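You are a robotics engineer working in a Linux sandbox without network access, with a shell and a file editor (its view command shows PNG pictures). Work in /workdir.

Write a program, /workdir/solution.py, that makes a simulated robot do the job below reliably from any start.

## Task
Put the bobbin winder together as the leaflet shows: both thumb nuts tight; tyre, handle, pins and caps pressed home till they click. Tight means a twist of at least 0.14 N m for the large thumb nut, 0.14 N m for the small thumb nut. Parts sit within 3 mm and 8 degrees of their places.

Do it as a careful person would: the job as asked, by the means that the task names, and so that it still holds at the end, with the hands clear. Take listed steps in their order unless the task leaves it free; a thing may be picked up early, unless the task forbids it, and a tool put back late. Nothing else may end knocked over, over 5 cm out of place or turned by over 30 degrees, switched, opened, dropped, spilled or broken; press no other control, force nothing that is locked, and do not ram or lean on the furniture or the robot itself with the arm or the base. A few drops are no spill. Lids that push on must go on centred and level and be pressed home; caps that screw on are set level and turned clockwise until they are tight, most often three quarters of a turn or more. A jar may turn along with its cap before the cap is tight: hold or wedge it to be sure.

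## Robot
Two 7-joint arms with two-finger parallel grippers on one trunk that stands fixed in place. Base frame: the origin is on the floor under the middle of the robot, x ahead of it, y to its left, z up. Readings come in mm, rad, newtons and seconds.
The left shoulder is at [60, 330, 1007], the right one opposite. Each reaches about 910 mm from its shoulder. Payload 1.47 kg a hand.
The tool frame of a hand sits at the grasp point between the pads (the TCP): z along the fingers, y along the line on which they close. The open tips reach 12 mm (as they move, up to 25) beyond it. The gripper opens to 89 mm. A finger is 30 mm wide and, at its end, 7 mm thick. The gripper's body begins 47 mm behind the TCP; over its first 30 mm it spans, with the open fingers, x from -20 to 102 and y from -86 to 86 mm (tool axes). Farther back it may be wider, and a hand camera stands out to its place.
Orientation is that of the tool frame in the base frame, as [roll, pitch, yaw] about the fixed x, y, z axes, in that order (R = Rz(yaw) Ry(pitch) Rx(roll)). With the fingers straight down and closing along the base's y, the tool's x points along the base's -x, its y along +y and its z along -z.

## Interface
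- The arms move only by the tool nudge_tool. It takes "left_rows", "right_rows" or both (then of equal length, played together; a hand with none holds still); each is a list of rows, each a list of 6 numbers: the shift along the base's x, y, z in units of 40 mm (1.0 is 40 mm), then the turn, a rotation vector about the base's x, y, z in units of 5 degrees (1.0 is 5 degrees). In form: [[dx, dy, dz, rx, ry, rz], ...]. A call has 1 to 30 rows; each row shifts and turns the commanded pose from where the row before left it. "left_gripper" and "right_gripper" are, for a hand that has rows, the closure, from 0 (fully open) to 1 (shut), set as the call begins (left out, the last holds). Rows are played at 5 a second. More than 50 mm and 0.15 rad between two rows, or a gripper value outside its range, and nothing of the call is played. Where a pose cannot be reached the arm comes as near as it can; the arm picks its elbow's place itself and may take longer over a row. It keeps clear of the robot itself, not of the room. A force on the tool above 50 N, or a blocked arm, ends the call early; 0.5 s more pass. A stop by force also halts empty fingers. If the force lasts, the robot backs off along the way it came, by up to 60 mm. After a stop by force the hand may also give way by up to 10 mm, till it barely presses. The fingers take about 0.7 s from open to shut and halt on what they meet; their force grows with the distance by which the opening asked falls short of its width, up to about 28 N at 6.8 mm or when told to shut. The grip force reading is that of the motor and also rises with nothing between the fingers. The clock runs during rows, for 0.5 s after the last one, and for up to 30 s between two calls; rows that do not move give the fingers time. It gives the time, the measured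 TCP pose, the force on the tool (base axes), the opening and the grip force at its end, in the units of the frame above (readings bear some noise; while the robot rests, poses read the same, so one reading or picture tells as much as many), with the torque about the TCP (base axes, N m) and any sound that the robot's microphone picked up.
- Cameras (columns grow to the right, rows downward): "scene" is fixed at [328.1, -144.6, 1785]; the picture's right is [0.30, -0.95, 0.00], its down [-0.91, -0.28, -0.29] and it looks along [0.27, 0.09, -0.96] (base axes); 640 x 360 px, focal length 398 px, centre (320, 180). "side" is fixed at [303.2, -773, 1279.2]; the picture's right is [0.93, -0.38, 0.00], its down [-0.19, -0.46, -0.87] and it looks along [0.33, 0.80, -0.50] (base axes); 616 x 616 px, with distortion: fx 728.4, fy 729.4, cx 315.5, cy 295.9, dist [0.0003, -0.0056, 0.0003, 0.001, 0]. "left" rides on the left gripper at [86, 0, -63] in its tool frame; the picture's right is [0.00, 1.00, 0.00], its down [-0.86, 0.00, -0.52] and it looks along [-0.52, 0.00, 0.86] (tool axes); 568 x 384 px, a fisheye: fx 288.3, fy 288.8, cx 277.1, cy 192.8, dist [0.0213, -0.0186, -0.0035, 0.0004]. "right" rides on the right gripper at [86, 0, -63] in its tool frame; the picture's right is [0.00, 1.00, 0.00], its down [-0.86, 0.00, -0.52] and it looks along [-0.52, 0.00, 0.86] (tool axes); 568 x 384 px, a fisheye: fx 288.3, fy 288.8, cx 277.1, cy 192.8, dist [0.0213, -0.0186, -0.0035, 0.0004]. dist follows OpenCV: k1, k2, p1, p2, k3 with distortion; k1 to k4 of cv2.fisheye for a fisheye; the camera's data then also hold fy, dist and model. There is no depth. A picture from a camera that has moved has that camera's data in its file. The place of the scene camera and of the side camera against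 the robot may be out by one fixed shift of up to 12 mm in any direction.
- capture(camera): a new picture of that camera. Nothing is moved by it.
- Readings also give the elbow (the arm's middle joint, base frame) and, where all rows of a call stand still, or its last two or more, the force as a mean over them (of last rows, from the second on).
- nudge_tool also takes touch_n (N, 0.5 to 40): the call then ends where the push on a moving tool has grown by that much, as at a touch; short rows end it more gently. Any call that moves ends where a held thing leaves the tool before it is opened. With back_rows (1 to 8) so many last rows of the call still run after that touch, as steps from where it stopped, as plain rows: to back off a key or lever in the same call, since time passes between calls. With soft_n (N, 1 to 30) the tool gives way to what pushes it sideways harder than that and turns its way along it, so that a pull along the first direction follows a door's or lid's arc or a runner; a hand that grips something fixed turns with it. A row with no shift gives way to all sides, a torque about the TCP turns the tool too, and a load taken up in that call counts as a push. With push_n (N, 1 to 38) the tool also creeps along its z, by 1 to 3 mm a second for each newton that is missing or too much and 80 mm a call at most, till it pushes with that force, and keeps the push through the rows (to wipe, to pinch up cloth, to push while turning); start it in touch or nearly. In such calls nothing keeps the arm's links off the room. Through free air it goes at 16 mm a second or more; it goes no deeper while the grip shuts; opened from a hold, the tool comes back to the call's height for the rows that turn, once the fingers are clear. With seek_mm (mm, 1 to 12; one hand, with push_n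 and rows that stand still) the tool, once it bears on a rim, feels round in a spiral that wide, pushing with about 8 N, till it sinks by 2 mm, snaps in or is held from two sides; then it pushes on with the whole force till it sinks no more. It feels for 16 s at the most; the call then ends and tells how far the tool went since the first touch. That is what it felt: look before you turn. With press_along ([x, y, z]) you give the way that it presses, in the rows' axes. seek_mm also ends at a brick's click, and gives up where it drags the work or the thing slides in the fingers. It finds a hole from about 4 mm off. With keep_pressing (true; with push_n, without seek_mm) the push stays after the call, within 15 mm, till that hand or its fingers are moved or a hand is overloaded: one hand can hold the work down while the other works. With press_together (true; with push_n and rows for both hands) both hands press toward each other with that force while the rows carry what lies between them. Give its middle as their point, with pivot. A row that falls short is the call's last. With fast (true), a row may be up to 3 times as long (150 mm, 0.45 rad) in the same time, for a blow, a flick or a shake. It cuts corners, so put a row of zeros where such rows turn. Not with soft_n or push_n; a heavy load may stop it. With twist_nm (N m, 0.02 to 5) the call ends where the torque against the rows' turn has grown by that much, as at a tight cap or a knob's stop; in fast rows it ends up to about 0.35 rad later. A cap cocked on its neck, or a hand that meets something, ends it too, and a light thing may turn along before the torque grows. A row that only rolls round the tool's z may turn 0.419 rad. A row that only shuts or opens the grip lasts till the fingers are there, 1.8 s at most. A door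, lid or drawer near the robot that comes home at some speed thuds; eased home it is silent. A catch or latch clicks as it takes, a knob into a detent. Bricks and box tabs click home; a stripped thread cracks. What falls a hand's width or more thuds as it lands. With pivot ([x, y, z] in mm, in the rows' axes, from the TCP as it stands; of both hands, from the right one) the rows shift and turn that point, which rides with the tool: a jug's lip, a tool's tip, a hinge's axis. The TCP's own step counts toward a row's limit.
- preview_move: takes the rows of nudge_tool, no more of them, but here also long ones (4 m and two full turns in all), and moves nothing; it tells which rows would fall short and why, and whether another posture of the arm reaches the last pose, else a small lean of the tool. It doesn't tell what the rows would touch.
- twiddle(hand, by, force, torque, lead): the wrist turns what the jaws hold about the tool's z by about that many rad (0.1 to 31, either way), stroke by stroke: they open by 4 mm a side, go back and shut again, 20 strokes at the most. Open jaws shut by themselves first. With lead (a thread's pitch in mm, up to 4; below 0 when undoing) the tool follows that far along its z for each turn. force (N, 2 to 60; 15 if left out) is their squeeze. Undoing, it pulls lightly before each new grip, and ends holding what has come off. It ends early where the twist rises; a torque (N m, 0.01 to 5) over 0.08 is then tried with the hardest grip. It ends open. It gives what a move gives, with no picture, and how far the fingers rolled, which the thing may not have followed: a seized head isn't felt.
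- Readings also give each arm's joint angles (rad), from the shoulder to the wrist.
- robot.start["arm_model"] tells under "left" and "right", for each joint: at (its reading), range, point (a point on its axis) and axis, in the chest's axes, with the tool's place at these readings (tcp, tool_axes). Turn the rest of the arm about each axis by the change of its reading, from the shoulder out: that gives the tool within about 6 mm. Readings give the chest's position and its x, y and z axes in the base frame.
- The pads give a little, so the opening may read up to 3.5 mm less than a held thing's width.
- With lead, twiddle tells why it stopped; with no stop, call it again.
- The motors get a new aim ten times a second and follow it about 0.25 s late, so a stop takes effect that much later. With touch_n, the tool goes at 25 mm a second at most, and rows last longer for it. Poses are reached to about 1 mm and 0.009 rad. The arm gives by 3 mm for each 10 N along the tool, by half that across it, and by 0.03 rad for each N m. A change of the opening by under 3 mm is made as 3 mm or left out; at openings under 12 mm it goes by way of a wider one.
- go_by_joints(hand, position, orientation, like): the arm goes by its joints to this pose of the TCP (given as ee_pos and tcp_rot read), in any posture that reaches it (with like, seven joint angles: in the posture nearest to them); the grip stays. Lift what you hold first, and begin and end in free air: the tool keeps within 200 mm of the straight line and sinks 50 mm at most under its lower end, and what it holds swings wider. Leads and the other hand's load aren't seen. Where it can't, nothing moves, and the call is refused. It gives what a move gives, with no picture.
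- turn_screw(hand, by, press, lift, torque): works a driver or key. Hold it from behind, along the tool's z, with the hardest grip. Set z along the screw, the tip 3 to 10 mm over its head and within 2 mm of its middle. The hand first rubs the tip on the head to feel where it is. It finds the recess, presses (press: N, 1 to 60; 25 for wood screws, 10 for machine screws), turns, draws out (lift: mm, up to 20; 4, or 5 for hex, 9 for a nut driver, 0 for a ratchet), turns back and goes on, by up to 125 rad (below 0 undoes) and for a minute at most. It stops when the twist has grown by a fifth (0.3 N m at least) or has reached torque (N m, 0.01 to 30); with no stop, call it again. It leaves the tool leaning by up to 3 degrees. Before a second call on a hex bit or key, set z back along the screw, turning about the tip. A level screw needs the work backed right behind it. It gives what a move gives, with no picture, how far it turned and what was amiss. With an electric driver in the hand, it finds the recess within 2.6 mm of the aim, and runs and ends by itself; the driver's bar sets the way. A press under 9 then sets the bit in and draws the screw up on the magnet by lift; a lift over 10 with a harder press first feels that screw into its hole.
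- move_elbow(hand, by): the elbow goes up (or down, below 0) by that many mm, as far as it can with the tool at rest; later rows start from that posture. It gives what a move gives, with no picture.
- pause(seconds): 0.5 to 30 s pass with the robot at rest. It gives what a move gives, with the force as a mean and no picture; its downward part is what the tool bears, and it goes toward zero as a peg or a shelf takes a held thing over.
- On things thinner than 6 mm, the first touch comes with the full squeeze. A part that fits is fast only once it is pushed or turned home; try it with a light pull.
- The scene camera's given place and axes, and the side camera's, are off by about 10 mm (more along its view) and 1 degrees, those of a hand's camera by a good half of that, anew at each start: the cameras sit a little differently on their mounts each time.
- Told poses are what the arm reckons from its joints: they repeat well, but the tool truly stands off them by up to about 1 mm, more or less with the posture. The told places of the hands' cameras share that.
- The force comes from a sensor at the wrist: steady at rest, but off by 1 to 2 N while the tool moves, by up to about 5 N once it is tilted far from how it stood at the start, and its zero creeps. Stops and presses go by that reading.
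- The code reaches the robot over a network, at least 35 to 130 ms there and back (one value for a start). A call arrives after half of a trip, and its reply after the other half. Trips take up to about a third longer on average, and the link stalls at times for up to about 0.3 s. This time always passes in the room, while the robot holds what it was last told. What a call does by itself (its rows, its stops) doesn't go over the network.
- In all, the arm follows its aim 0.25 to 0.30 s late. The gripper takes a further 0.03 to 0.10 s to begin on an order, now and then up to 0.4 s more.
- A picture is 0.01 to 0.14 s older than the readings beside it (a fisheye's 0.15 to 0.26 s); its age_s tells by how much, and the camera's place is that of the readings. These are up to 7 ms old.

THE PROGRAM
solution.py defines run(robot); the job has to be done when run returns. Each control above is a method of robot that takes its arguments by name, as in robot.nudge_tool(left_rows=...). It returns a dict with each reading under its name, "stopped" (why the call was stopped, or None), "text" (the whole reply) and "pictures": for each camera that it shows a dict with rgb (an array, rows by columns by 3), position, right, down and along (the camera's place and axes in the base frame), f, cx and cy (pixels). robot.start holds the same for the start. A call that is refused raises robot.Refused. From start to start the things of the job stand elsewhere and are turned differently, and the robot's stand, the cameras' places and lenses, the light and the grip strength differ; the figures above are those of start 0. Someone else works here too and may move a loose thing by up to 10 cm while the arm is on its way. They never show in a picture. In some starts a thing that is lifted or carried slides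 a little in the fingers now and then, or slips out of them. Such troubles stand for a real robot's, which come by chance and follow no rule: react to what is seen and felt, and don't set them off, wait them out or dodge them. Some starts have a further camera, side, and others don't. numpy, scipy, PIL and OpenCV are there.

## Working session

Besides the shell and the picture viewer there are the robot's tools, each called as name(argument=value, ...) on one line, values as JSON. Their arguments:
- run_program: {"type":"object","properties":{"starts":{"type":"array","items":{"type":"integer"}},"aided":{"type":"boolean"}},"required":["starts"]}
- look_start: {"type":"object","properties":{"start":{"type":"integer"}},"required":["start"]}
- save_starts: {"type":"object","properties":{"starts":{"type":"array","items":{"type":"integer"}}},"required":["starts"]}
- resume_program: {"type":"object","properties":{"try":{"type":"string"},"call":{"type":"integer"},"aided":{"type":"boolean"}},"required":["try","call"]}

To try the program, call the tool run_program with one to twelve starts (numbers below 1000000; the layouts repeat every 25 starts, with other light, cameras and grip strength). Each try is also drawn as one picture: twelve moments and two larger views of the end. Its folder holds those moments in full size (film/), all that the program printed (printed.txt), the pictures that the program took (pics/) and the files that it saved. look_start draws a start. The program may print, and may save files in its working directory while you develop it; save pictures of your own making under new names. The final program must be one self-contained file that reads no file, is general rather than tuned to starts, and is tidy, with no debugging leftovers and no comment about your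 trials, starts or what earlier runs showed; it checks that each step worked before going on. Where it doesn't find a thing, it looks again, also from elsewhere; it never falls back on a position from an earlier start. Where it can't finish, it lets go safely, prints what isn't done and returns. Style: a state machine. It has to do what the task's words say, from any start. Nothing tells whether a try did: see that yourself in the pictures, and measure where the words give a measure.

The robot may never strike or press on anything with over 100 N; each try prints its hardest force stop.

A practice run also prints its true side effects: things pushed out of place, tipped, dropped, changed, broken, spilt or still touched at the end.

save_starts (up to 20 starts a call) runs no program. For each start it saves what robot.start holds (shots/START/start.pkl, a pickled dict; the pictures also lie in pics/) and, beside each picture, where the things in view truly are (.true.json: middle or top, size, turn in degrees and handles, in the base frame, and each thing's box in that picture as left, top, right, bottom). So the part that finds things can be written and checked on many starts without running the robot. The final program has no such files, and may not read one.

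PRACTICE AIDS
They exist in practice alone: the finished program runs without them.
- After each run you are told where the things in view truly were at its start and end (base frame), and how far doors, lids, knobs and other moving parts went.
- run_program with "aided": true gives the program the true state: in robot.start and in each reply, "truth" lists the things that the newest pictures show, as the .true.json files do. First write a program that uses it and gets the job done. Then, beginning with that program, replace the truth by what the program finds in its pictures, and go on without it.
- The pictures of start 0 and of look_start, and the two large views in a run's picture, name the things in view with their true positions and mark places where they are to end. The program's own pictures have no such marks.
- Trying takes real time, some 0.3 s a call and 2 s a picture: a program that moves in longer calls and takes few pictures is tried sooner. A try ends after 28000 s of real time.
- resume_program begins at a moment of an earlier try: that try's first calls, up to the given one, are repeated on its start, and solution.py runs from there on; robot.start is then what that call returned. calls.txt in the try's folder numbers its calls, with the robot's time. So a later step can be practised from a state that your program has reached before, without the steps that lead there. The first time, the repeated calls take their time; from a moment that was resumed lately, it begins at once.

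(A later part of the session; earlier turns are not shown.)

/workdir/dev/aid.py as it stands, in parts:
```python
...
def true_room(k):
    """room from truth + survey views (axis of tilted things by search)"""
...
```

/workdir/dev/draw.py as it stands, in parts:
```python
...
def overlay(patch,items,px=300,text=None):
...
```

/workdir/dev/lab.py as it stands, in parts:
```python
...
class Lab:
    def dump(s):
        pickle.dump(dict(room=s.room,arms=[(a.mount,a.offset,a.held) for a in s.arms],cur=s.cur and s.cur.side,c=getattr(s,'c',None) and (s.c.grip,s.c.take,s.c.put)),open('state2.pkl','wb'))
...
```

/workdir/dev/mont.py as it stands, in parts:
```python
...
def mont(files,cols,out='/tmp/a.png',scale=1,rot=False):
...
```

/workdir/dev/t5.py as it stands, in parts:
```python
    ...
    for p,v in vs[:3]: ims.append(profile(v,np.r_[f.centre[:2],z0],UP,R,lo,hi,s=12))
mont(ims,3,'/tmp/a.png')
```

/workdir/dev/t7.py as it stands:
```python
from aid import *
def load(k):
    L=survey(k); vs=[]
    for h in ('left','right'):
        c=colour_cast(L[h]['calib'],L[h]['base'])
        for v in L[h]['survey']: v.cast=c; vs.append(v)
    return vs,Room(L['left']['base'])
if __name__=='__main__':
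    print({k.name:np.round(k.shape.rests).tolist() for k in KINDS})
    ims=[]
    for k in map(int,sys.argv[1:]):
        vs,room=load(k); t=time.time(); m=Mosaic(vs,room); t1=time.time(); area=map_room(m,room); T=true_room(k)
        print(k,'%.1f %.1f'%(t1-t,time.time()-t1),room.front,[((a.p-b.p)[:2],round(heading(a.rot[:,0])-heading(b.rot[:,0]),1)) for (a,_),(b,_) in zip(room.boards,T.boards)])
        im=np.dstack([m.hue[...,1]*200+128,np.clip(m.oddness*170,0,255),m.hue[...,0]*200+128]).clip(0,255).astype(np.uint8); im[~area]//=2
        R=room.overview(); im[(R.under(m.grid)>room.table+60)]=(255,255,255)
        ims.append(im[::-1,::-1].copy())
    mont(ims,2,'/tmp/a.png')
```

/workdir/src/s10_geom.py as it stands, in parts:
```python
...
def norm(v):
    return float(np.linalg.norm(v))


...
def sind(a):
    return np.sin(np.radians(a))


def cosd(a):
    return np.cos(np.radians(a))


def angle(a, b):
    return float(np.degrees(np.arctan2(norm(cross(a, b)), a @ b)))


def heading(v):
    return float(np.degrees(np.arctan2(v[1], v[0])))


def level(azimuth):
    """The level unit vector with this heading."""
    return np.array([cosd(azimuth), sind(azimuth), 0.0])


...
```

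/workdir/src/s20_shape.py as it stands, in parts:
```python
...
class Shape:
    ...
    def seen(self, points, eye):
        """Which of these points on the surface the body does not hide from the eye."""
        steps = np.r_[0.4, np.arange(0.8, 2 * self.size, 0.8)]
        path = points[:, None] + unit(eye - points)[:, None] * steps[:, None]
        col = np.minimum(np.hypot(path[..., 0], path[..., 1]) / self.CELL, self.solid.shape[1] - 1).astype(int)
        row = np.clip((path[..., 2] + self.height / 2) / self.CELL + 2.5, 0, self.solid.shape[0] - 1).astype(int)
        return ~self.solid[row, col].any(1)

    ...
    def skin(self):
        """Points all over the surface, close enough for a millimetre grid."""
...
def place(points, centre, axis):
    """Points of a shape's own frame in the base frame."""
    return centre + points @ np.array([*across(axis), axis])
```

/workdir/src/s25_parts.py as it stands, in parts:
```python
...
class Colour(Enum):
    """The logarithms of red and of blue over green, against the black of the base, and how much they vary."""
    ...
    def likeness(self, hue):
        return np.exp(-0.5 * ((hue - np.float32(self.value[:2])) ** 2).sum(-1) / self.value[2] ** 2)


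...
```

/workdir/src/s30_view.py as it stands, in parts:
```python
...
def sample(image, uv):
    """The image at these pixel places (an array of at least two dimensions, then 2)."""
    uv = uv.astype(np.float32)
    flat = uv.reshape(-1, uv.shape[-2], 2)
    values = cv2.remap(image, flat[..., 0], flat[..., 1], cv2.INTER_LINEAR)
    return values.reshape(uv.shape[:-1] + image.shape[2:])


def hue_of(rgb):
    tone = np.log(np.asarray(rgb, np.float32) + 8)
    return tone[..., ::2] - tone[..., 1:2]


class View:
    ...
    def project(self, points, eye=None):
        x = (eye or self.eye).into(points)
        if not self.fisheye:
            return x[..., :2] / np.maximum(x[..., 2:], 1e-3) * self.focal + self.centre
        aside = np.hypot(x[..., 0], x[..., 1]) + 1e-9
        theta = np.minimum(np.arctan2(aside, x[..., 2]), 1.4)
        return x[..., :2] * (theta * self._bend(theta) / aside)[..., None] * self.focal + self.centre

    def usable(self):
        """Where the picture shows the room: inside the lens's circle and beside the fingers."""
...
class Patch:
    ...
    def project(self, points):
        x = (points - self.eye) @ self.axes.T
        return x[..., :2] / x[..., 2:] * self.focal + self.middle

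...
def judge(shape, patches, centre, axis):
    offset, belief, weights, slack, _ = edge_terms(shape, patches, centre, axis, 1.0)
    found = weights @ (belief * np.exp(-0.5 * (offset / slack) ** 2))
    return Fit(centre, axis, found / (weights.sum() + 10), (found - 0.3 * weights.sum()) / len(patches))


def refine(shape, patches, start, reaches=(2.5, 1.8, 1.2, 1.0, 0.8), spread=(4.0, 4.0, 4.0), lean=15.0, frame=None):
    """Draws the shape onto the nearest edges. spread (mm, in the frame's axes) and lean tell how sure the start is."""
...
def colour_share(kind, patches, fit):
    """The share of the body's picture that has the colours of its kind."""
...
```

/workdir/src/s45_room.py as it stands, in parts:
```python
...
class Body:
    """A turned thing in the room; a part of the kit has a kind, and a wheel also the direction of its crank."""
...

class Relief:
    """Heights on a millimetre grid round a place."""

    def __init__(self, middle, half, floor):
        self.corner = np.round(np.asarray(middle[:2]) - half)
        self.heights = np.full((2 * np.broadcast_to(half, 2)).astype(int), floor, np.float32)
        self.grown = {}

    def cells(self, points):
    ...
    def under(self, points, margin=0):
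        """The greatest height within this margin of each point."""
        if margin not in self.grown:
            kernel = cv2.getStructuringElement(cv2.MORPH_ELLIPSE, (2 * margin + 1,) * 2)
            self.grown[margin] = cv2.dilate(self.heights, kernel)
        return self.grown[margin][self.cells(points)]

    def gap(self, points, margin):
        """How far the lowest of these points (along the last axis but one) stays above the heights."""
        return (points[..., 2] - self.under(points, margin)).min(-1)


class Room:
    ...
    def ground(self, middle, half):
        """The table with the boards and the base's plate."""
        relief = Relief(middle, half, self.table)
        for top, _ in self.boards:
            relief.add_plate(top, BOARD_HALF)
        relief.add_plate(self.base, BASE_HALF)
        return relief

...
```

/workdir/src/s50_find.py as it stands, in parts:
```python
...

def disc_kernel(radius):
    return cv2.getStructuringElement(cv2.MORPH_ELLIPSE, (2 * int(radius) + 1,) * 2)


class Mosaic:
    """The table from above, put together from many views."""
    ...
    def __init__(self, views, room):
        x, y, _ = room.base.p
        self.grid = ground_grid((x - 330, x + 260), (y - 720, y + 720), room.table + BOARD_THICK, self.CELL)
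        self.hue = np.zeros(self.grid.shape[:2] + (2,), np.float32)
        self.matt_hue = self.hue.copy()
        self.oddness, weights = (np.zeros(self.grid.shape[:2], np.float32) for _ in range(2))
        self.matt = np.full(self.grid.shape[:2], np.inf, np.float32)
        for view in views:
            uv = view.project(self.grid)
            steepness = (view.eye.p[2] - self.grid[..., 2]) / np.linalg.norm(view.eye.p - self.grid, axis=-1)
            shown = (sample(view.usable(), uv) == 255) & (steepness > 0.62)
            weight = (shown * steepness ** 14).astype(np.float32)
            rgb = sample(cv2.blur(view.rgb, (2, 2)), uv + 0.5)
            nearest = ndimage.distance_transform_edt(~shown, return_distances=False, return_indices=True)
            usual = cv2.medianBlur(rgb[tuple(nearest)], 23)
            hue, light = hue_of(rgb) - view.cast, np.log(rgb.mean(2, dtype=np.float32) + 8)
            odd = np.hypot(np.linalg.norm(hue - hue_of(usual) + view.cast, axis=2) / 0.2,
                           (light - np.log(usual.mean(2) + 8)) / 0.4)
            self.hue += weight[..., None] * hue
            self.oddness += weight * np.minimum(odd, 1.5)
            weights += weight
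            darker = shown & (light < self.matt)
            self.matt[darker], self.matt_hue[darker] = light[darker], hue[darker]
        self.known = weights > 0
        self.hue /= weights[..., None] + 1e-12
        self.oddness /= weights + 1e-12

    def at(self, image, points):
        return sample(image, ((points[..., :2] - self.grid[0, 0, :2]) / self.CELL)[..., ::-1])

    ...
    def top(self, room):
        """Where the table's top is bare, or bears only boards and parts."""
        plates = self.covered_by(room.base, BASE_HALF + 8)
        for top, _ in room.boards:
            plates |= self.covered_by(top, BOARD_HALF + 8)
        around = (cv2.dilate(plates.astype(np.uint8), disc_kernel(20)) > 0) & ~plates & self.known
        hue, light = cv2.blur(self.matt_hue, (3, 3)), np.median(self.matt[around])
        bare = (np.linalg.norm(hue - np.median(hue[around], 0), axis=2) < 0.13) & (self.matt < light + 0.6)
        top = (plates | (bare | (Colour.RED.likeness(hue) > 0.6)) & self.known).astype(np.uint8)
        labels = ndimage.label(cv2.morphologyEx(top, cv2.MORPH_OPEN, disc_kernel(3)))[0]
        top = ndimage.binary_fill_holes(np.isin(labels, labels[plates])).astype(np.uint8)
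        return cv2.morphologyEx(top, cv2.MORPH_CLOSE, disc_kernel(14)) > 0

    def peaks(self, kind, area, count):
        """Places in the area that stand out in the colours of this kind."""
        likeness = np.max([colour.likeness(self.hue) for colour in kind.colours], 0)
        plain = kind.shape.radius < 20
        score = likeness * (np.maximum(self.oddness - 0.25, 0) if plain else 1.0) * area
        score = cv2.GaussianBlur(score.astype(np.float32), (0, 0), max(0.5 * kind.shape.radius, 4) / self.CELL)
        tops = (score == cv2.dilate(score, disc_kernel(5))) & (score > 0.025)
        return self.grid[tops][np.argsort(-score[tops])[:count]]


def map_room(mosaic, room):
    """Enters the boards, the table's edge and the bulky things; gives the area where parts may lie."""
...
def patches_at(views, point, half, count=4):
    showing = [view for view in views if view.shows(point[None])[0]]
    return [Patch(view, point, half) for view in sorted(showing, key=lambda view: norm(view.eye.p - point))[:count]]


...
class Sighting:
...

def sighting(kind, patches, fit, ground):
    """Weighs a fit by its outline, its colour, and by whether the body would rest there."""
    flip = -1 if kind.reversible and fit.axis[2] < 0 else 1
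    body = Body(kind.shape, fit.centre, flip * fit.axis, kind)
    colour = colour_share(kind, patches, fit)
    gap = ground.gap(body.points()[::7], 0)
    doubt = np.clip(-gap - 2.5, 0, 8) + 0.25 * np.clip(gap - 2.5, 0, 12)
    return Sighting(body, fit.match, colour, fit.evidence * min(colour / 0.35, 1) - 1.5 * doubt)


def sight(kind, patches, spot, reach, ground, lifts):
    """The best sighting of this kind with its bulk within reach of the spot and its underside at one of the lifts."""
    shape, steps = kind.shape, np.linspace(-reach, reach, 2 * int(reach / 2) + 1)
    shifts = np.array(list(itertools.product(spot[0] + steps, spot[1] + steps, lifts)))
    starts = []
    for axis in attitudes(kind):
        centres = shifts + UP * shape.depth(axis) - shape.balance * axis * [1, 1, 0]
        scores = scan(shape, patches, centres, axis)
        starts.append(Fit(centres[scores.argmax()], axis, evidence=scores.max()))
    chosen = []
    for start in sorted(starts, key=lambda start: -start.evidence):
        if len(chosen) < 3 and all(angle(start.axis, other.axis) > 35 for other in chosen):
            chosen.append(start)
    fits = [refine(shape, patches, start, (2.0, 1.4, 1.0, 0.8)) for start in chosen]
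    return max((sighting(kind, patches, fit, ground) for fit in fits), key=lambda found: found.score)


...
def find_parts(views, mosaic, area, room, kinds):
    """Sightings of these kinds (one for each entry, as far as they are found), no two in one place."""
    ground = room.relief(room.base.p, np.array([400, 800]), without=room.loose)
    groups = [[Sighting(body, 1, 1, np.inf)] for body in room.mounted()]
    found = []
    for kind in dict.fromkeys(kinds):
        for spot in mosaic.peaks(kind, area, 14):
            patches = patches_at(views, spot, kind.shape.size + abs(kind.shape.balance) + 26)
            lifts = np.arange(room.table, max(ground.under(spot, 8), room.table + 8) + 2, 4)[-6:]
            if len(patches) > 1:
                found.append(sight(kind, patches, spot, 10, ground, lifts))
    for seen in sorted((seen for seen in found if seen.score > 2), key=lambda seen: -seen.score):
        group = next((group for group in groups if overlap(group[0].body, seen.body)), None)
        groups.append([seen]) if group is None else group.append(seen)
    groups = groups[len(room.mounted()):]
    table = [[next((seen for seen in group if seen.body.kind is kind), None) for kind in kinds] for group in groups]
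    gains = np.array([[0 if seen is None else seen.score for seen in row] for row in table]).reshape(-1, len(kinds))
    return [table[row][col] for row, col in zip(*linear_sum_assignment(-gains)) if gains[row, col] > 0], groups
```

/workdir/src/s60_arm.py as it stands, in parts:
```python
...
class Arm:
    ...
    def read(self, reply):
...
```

View /tmp/a.png

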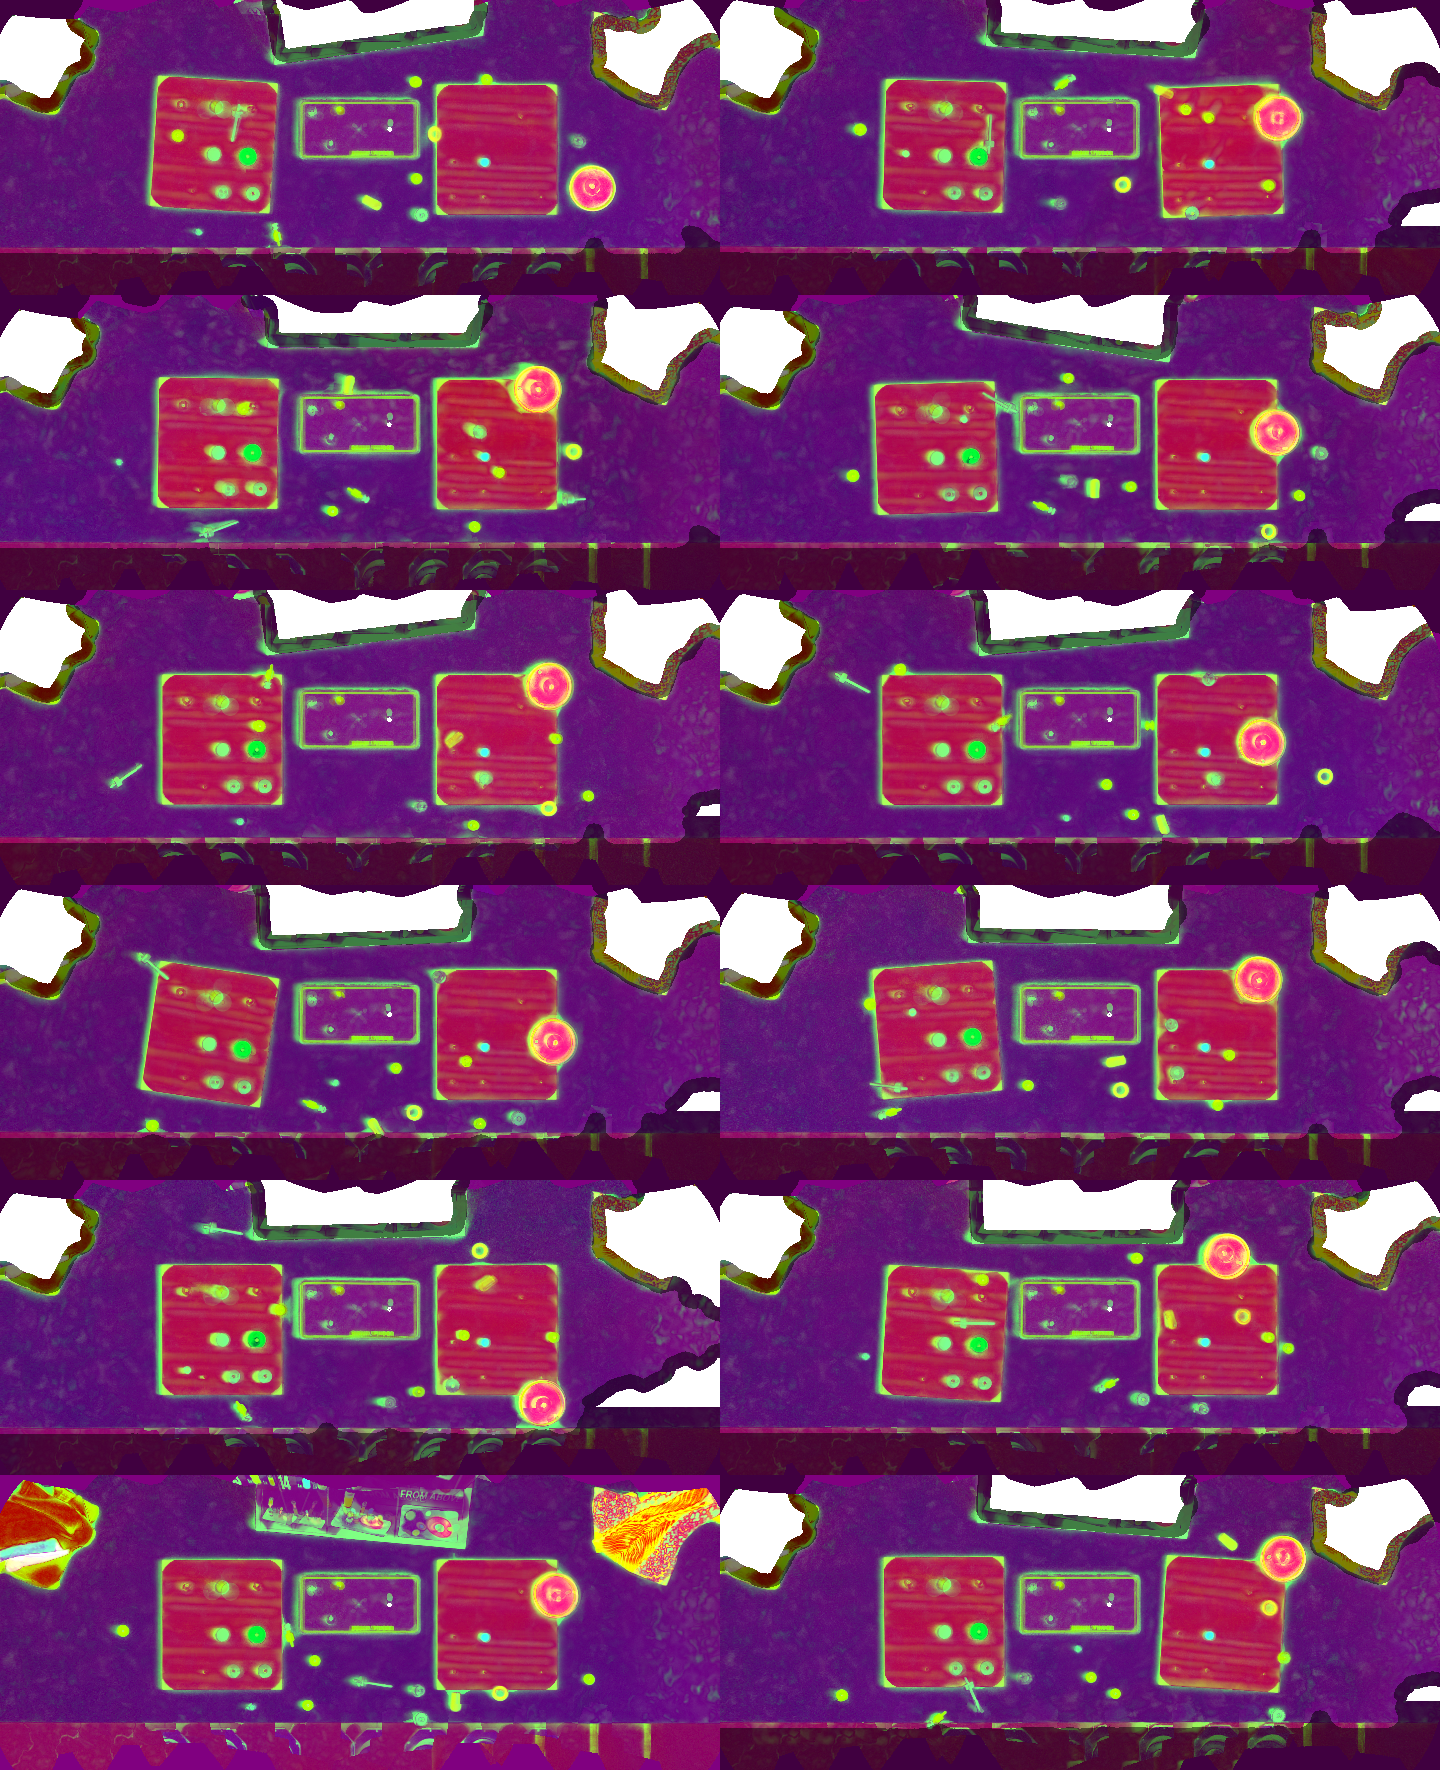

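```bash
cd /workdir && python - <<'E'
s=open('src/s50_find.py').read()
i=s.index("        self.hue = np.zeros"); j=s.index("    def at(self")
s=s[:i]+'''        sums, weights = np.zeros(self.grid.shape[:2] + (4,), np.float32), np.zeros(self.grid.shape[:2], np.float32)
        for view in views:
            uv = view.project(self.grid)
            steepness = (view.eye.p[2] - self.grid[..., 2]) / np.linalg.norm(view.eye.p - self.grid, axis=-1)
            shown = (sample(view.usable(), uv) == 255) & (steepness > 0.62)
            nearest = ndimage.distance_transform_edt(~shown, return_distances=False, return_indices=True)
            rgb = sample(cv2.blur(view.rgb, (2, 2)), uv + 0.5)[tuple(nearest)]
            tones = self._tones(rgb)
            oddness = np.linalg.norm(tones - self._tones(cv2.medianBlur(rgb, 23)), axis=2) / 0.2
            soft = cv2.GaussianBlur(tones, (0, 0), 1.0)
            slope = np.linalg.norm(cv2.morphologyEx(soft, cv2.MORPH_GRADIENT, np.ones((3, 3), np.uint8)), axis=2)
            weight = (shown * steepness ** 14).astype(np.float32)
            sums += weight[..., None] * np.dstack([tones[..., :2] - view.cast, np.minimum(oddness, 1.5), slope])
            weights += weight
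        sums /= weights[..., None] + 1e-12
        self.known, self.hue, self.oddness, self.slope = weights > 0, sums[..., :2], sums[..., 2], sums[..., 3]

    @staticmethod
    def _tones(rgb):
        return np.dstack([hue_of(rgb), 0.5 * np.log(rgb.mean(2, dtype=np.float32) + 8)])

'''+s[j:]
i=s.index("        around = (cv2.dilate"); j=s.index("    def peaks")
s=s[:i]+'''        around = (cv2.dilate(plates.astype(np.uint8), disc_kernel(20)) > 0) & ~plates & self.known
        bare = np.linalg.norm(self.hue - np.median(self.hue[around], 0), axis=2) < 0.25
        bare &= self.slope < 0.045 + np.median(self.slope[around])
        top = (plates | (bare | (Colour.RED.likeness(self.hue) > 0.6)) & self.known).astype(np.uint8)
        labels = ndimage.label(cv2.morphologyEx(top, cv2.MORPH_OPEN, disc_kernel(3)))[0]
        top = ndimage.binary_fill_holes(np.isin(labels, labels[plates & (labels > 0)])).astype(np.uint8)
        return cv2.morphologyEx(top, cv2.MORPH_CLOSE, disc_kernel(20)) > 0

'''+s[j:]
open('src/s50_find.py','w').write(s)
s=open('dev/t7.py').read()
s=s.replace("ims.append(im[::-1,::-1].copy())","ims.append(cv2.resize(im[::-1,::-1],None,fx=.6,fy=.6,interpolation=cv2.INTER_AREA))").replace("mont(ims,2","mont(ims,3").replace("np.clip(m.oddness*170,0,255)","np.clip(m.slope*1500,0,255)").replace("    print({k.name","    0 and print({k.name").replace("room.front,[","round(room.front),0 and [")
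open('dev/t7.py','w').write(s)
E
cd dev && python t7.py 0 1 2 3 4 5 6 7 8 9 10 11 | tr '\n' ';'
```

```text
0 1.4 0.2 505 0;1 1.3 0.2 507 0;2 1.4 0.1 506 0;3 1.3 0.1 507 0;4 1.4 0.2 505 0;5 1.3 0.1 505 0;6 1.3 0.1 507 0;7 1.3 0.1 505 0;8 1.3 0.1 456 0;9 1.3 0.1 507 0;10 1.2 0.1 505 0;11 1.2 0.1 507 0;
```

View /tmp/a.png

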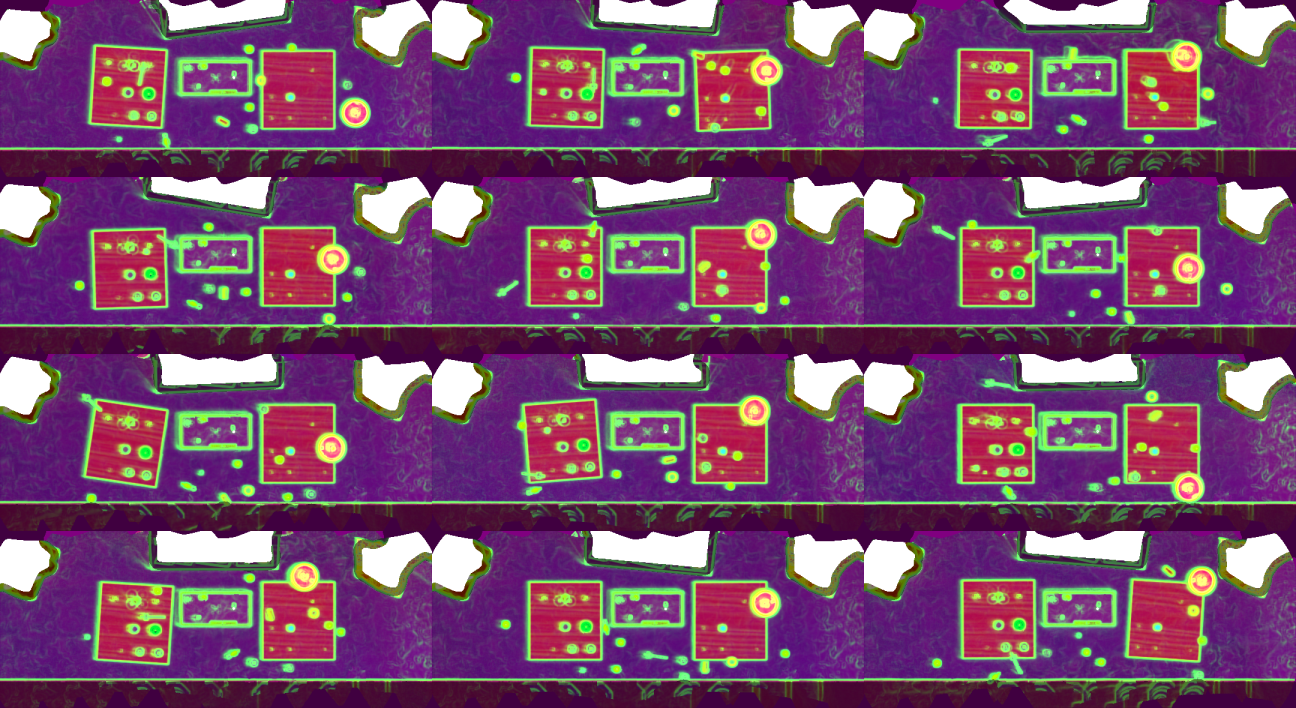

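```bash
cd /workdir/dev && cat > t8.py <<'E'
from t7 import *
for k in map(int,sys.argv[1:]):
    vs,room=load(k); m=Mosaic(vs,room); area=map_room(m,room); T=true_room(k); t=time.time()
    found,groups=find_parts(vs,m,area,room,[s.kind for s in LEAFLET]); out=[]; 
    room.loose=[f.body for f in found]; pickle.dump((found,room),open('/tmp/found%d.pkl'%k,'wb'))
    for f in found:
        b=f.body; ts=[x for x in T.loose if x.kind is b.kind]; g=[g for g in groups if f in g][0]
        rival=max([x.score for x in g if x.body.kind is not b.kind]+[0]); other=max([x.score for gg in groups for x in gg if x.body.kind is b.kind and not any(y in found for y in gg)]+[0])
        if ts:
            x=min(ts,key=lambda x:norm(x.centre-b.centre)); e=b.centre-x.centre; da=angle(b.axis,x.axis); da=min(da,180-da) if b.kind.reversible else da
        else: e=np.zeros(3); da=0
        if norm(e)>3 or da>12 or rival>0.85*f.score or other>0.6*f.score: out.append('   %s %s e%s a%.0f sc %.0f m %.2f c %.2f rival %.0f other %.0f'%(b.kind.name,b.centre.round(),e.round(1),da,f.score,f.match,f.colour,rival,other))
    print(k,len(found),'%.0fs'%(time.time()-t),'min score %.0f match %.2f'%(min(f.score for f in found),min(f.match for f in found))); print('\n'.join(out))
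E
(python t8.py 0 1 2 3 4 5 > /tmp/x1 & python t8.py 6 7 8 9 10 11 > /tmp/x2; wait); cat /tmp/x1 /tmp/x2 | grep .
```

```text
0 16 16s min score 7 match 0.38
   tension disc [566. -34. 754.] e[ -40.7 -336.9   -5.3] a2 sc 39 m 0.65 c 0.80 rival 25 other 17
   small thumb nut [723. 452. 755.] e[ 0.2 -0.3  0.3] a4 sc 19 m 0.51 c 0.61 rival 24 other 0
1 16 14s min score 10 match 0.34
   small thumb nut [736. 427. 753.] e[-0.5 -1.4  6.3] a153 sc 18 m 0.43 c 0.62 rival 21 other 2
2 16 15s min score 7 match 0.37
   spacer [562.  43. 745.] e[-0.3  0.2 -0.4] a3 sc 24 m 0.52 c 0.59 rival 29 other 0
   spacer [ 639. -291.  753.] e[-0.1  0.  -0.2] a1 sc 26 m 0.52 c 0.60 rival 27 other 0
   large thumb nut [ 720. -251.  761.] e[ 0.2 -1.5  5.8] a27 sc 12 m 0.39 c 0.67 rival 22 other 0
   small thumb nut [767. 220. 756.] e[-0.3 -0.1  0.4] a6 sc 13 m 0.52 c 0.60 rival 13 other 0
   crank handle [813.  11. 749.] e[-2.   0.2 -0.2] a170 sc 7 m 0.48 c 0.38 rival 3 other 0
3 17 13s min score 8 match 0.35
   large thumb nut [ 678. -394.  747.] e[-0.1 -0.1 -0.2] a2 sc 24 m 0.49 c 0.82 rival 21 other 0
   small thumb nut [633. 543. 750.] e[-1.1 -0.7  4.7] a154 sc 23 m 0.46 c 0.60 rival 21 other 3
   spacer [829. 112. 744.] e[-0.1  0.  -0.2] a6 sc 22 m 0.49 c 0.58 rival 19 other 3
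4 16 14s min score 10 match 0.42
   small thumb nut [721. 190. 755.] e[-0.1 -0.3 -0.6] a4 sc 16 m 0.47 c 0.54 rival 22 other 4
   spacer [ 697. -404.  753.] e[-0.1  0.   0.1] a2 sc 19 m 0.47 c 0.57 rival 20 other 4
   large thumb nut [ 618. -260.  756.] e[ 0.1  0.4 -0.1] a4 sc 15 m 0.43 c 0.68 rival 17 other 0
5 17 14s min score 6 match 0.36
   spacer [607. -64. 745.] e[ 0.2 -0.3  0. ] a8 sc 30 m 0.56 c 0.62 rival 29 other 0
6 17 14s min score 8 match 0.38
   small thumb nut [514. 403. 746.] e[-0.4  0.1 -0.1] a6 sc 22 m 0.51 c 0.66 rival 21 other 6
   large thumb nut [ 529. -327.  748.] e[ 0.3 -0.2  0.4] a5 sc 16 m 0.45 c 0.73 rival 15 other 0
7 17 15s min score 10 match 0.41
8 17 15s min score 2 match 0.33
   spool cap [627. 316. 754.] e[-0.1  1.3  0.1] a5 sc 29 m 0.63 c 0.70 rival 28 other 0
   spacer [ 632. -347.  754.] e[-0.   0.  -0.1] a0 sc 25 m 0.52 c 0.56 rival 24 other 6
   small thumb nut [685. 198. 760.] e[-0.6 -1.   5. ] a150 sc 12 m 0.38 c 0.63 rival 20 other 2
   tension spring [ 446. -343.  756.] e[-118.7 -727.5    1.2] a75 sc 2 m 0.37 c 0.29 rival 0 other 0
9 17 15s min score 10 match 0.36
   small thumb nut [796. 284. 760.] e[-0.  -0.6  4.4] a154 sc 10 m 0.36 c 0.45 rival 31 other 0
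   large thumb nut [558. -36. 747.] e[ 0.4 -0.   0.1] a4 sc 19 m 0.45 c 0.77 rival 25 other 0
   spacer [ 681. -288.  755.] e[-0.3  0.   1.8] a8 sc 18 m 0.47 c 0.55 rival 19 other 0
10 16 14s min score 12 match 0.46
   large thumb nut [ 509. -183.  747.] e[-0.2  0.  -0.1] a3 sc 29 m 0.54 c 0.80 rival 35 other 0
   brass bobbin [685. 414. 748.] e[ 98.  933.1   0.9] a3 sc 31 m 0.52 c 0.46 rival 30 other 0
   small thumb nut [ 586. -519.  746.] e[ -98.1 -932.2    0. ] a3 sc 22 m 0.60 c 0.24 rival 27 other 0
   tension spring [691.  84. 745.] e[159.3 -72.3  -1.4] a83 sc 12 m 0.46 c 0.60 rival 0 other 8
11 17 15s min score 8 match 0.34
   brass bobbin [ 629. -319.  751.] e[-0.  -0.1 -0.1] a1 sc 34 m 0.54 c 0.42 rival 30 other 0
   large thumb nut [ 515. -307.  751.] e[-0.5  0.7  3.1] a29 sc 11 m 0.39 c 0.81 rival 26 other 0
   small thumb nut [555. 565. 747.] e[-0.1 -0.5  0.2] a5 sc 26 m 0.56 c 0.59 rival 25 other 0
```

```bash
cd /workdir && python - <<'E'
s=open('src/s50_find.py').read()
i=s.index("def sighting(kind"); j=s.index("def sight(kind")
s=s[:i]+'''def unrest(body, ground):
    """By how many mm the body misses lying at rest on the ground, be it too deep or without support."""
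    points = body.points()[::5]
    clearance = points[:, 2] - ground.under(points, 2)
    offsets = (points - body.centre - body.shape.balance * body.axis)[:, :2]
    sides = offsets @ np.array([level(a)[:2] for a in range(0, 360, 45)]).T > -1.5
    floating = np.where(sides, clearance[:, None], np.inf).min(0).max()
    return max(floating, -(points[:, 2] - ground.under(points, -2)).min(), 0)


def sighting(kind, patches, fit, ground):
    """Weighs a fit by its outline, its colour, and by whether the body would rest there."""
    flip = -1 if kind.reversible and fit.axis[2] < 0 else 1
    body = Body(kind.shape, fit.centre, flip * fit.axis, kind)
    colour = colour_share(kind, patches, fit)
    doubt = np.clip(0.22 * (unrest(body, ground) - 0.8), 0, 0.6)
    return Sighting(body, fit.match, colour, (fit.evidence + 6) * min(colour / 0.35, 1) * (1 - doubt))


def laid_flat(shape, fit, ground):
    """The nearest pose in which the shape lies on one level."""
    tilt = min(shape.rests, key=lambda tilt: abs(tilt - angle(fit.axis, UP)))
    axis = level(heading(fit.axis)) * sind(tilt) + UP * cosd(tilt)
    points = place(shape.skin[::5], fit.centre * [1, 1, 0], axis)
    return Fit(np.r_[fit.centre[:2], -ground.gap(points, -1)], axis)


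'''+s[j:]
s=s.replace('''    return max((sighting(kind, patches, fit, ground) for fit in fits), key=lambda found: found.score)''','''    flat = [refine(shape, patches, laid_flat(shape, fit, ground), (1.4, 1.0, 0.8), (3, 3, 0.1), 0.1) for fit in fits]
    for fit in flat:
        fit.evidence *= 1.12
    return max((sighting(kind, patches, fit, ground) for fit in fits + flat), key=lambda found: found.score)''')
s=s.replace("if seen.score > 2)","if seen.score > 5)")
open('src/s50_find.py','w').write(s)
s=open('src/s45_room.py').read()
s=s.replace('''        """The greatest height within this margin of each point."""
        if margin not in self.grown:
            kernel = cv2.getStructuringElement(cv2.MORPH_ELLIPSE, (2 * margin + 1,) * 2)
            self.grown[margin] = cv2.dilate(self.heights, kernel)''','''        """The greatest height within this margin of each point; the least, for a margin below 0."""
        if margin not in self.grown:
            self.grown[margin] = (cv2.dilate if margin >= 0 else cv2.erode)(self.heights, disc_kernel(abs(margin)))''')
s=s.replace('''class Relief:''','''def disc_kernel(radius):
    return cv2.getStructuringElement(cv2.MORPH_ELLIPSE, (2 * int(radius) + 1,) * 2)


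class Relief:''')
open('src/s45_room.py','w').write(s)
s=open('src/s50_find.py').read()
s=s.replace('''def disc_kernel(radius):
    return cv2.getStructuringElement(cv2.MORPH_ELLIPSE, (2 * int(radius) + 1,) * 2)


''','')
open('src/s50_find.py','w').write(s)
s=open('dev/t8.py').read()
s=s.replace("'%.0fs'%(time.time()-t),","'%.0fs'%(time.time()-t),[(x.name,[y.centre.round() for y in T.loose if y.kind is x]) for x in KINDS if sum(f.body.kind is x for f in found)<sum(s.kind is x for s in LEAFLET)],")
open('dev/t8.py','w').write(s)
E
cd dev; (python t8.py 0 1 2 3 4 5 > /tmp/x1 & python t8.py 6 7 8 9 10 11 > /tmp/x2; wait); cat /tmp/x1 /tmp/x2 | grep .
```

```text
0 17 17s [('cotton spool', [array([782., 376., 770.])])] min score 13 match 0.37
   small thumb nut [723. 452. 756.] e[-0.2 -0.1  0.9] a0 sc 25 m 0.49 c 0.60 rival 30 other 0
1 17 14s [('cotton spool', [array([779., 258., 771.])])] min score 6 match 0.34
   spool cap [684. 260. 755.] e[ 0.6 -1.6  0.1] a3 sc 23 m 0.77 c 0.85 rival 36 other 0
   spacer [ 760. -269.  754.] e[0.1 0.4 1.2] a0 sc 29 m 0.47 c 0.57 rival 27 other 13
   spacer [ 775. -224.  754.] e[0.  0.3 1.3] a0 sc 25 m 0.45 c 0.41 rival 25 other 13
   small thumb nut [735. 427. 752.] e[-1.2 -0.8  5.2] a157 sc 14 m 0.42 c 0.62 rival 22 other 0
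   tension spring [908. 170. 752.] e[ 220.6 -166.    -2.8] a68 sc 6 m 0.41 c 0.74 rival 0 other 0
2 17 16s [('cotton spool', [array([774., 271., 771.])])] min score 13 match 0.37
   small thumb nut [767. 220. 756.] e[-0.3 -0.1  0.4] a6 sc 29 m 0.52 c 0.60 rival 31 other 0
   spool cap [679. 273. 754.] e[-1.3 -0.4  0. ] a3 sc 20 m 0.70 c 0.57 rival 30 other 5
   spacer [562.  43. 746.] e[-0.4  0.   1. ] a0 sc 29 m 0.49 c 0.58 rival 27 other 8
3 17 17s [('cotton spool', [array([764., 379., 770.])])] min score 7 match 0.35
   small thumb nut [633. 543. 750.] e[-1.1 -0.7  4.7] a154 sc 24 m 0.46 c 0.60 rival 28 other 7
   spool cap [669. 376. 754.] e[-0.1  0.1  0.2] a2 sc 18 m 0.67 c 0.77 rival 27 other 0
4 16 17s [('thread guide', []), ('cotton spool', [array([772., 265., 770.])])] min score 14 match 0.42
   spool cap [677. 265. 754.] e[-0.5 -0.2 -0.3] a1 sc 25 m 0.82 c 0.75 rival 38 other 10
   spacer [ 525. -239.  747.] e[0.  0.  0.2] a2 sc 30 m 0.53 c 0.36 rival 28 other 9
   small thumb nut [721. 190. 755.] e[-0.1 -0.1 -0.1] a0 sc 27 m 0.50 c 0.55 rival 25 other 7
   tension spring [531. 228. 747.] e[-0.  -0.  -0.1] a0 sc 17 m 0.42 c 0.70 rival 0 other 11
5 17 17s [('cotton spool', [array([771., 266., 770.])])] min score 11 match 0.35
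   tension spring [ 729. -135.  748.] e[ 189.3 -150.4    1. ] a90 sc 11 m 0.35 c 0.48 rival 0 other 11
6 17 16s [('cotton spool', [array([772., 277., 770.])])] min score 14 match 0.38
   spool cap [678. 291. 754.] e[-0.2 -0.6 -0.2] a2 sc 20 m 0.71 c 0.84 rival 30 other 0
7 17 15s [('cotton spool', [array([781., 280., 770.])])] min score 17 match 0.40
   spool cap [686. 272. 754.] e[-1.3 -0.4  0.2] a2 sc 19 m 0.69 c 0.71 rival 24 other 0
8 16 16s [('tension spring', [array([565., 385., 755.])]), ('cotton spool', [array([722., 316., 770.])])] min score 13 match 0.34
   spool cap [627. 316. 754.] e[-0.1  1.3  0.1] a5 sc 17 m 0.63 c 0.70 rival 34 other 0
   small thumb nut [685. 198. 760.] e[-0.6 -1.   5. ] a150 sc 13 m 0.38 c 0.63 rival 23 other 8
9 17 17s [('cotton spool', [array([764., 356., 771.])])] min score 11 match 0.35
   small thumb nut [797. 285. 759.] e[0.7 1.  4.2] a146 sc 11 m 0.35 c 0.45 rival 35 other 5
   spool cap [670. 362. 755.] e[ 0.9 -0.   0.2] a5 sc 21 m 0.72 c 0.58 rival 27 other 0
   spacer [ 681. -288.  754.] e[-0.   0.3  1.4] a0 sc 26 m 0.46 c 0.56 rival 26 other 7
10 16 16s [('thread guide', []), ('cotton spool', [array([771., 215., 769.])])] min score 15 match 0.40
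   brass bobbin [685. 414. 748.] e[ 98.  933.1   0.9] a3 sc 35 m 0.52 c 0.46 rival 23 other 13
   spool cap [676. 215. 754.] e[-0.9 -0.2  0. ] a1 sc 20 m 0.71 c 0.81 rival 35 other 0
   small thumb nut [ 586. -519.  747.] e[ -98.1 -932.     0.6] a0 sc 26 m 0.57 c 0.24 rival 34 other 7
   tension spring [691.  85. 747.] e[159.7 -71.8  -0. ] a90 sc 15 m 0.40 c 0.60 rival 0 other 14
11 17 19s [('cotton spool', [array([777., 362., 770.])])] min score 11 match 0.34
   spacer [558.  18. 746.] e[-0.1  0.   0.8] a0 sc 30 m 0.50 c 0.60 rival 26 other 8
   small thumb nut [555. 565. 748.] e[-0.1 -0.2  0.9] a0 sc 30 m 0.51 c 0.60 rival 29 other 0
   spool cap [682. 361. 754.] e[-1.4  0.1 -0.6] a2 sc 21 m 0.73 c 0.73 rival 29 other 0
```

```bash
cd /workdir/dev && cat > t9.py <<'E'
from t7 import *
ims=[]
for k,kind in ((1,SMALL_NUT),(9,SMALL_NUT),(10,SMALL_NUT),(10,BOBBIN),(11,LARGE_NUT),(1,SPRING),(8,SPRING),(10,SPRING),(5,SPRING),(4,SPOOL)):
    vs,room=load(k); b=[x for x in true_room(k).loose if x.kind is kind][0]; ps=patches_at(vs,b.centre,b.shape.size+6)
    f=judge(b.shape,ps,b.centre,b.axis)
    for i in range(4): ims.append(overlay(ps[min(i,len(ps)-1)],[(b.shape,f)] if i%2 else [],165,'%d m%.2f e%.0f c%.2f'%(k,f.match,f.evidence,colour_share(kind,ps,f))))
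mont(ims,8,'/tmp/a.png')
vs,room=load(4); m=Mosaic(vs,room); area=map_room(m,room)
print(m.peaks(SPOOL,area,14)[:,:2].round().tolist()); print(m.peaks(GUIDE,area,14)[:,:2].round().tolist())
E
python t9.py
```

```text
[[677.0, 264.0], [583.0, -468.0], [525.0, -238.0], [699.0, -404.0], [725.0, 192.0], [613.0, 476.0], [603.0, 182.0], [603.0, 240.0], [619.0, -260.0], [985.0, 216.0], [827.0, 172.0], [769.0, 88.0], [779.0, 32.0], [565.0, -126.0]]
[[677.0, 266.0], [583.0, -466.0], [527.0, -240.0], [615.0, 474.0], [701.0, -400.0], [559.0, -388.0], [727.0, 194.0], [769.0, 86.0], [603.0, 186.0], [985.0, 214.0], [777.0, 32.0], [605.0, 236.0], [619.0, -258.0], [805.0, 174.0]]
```

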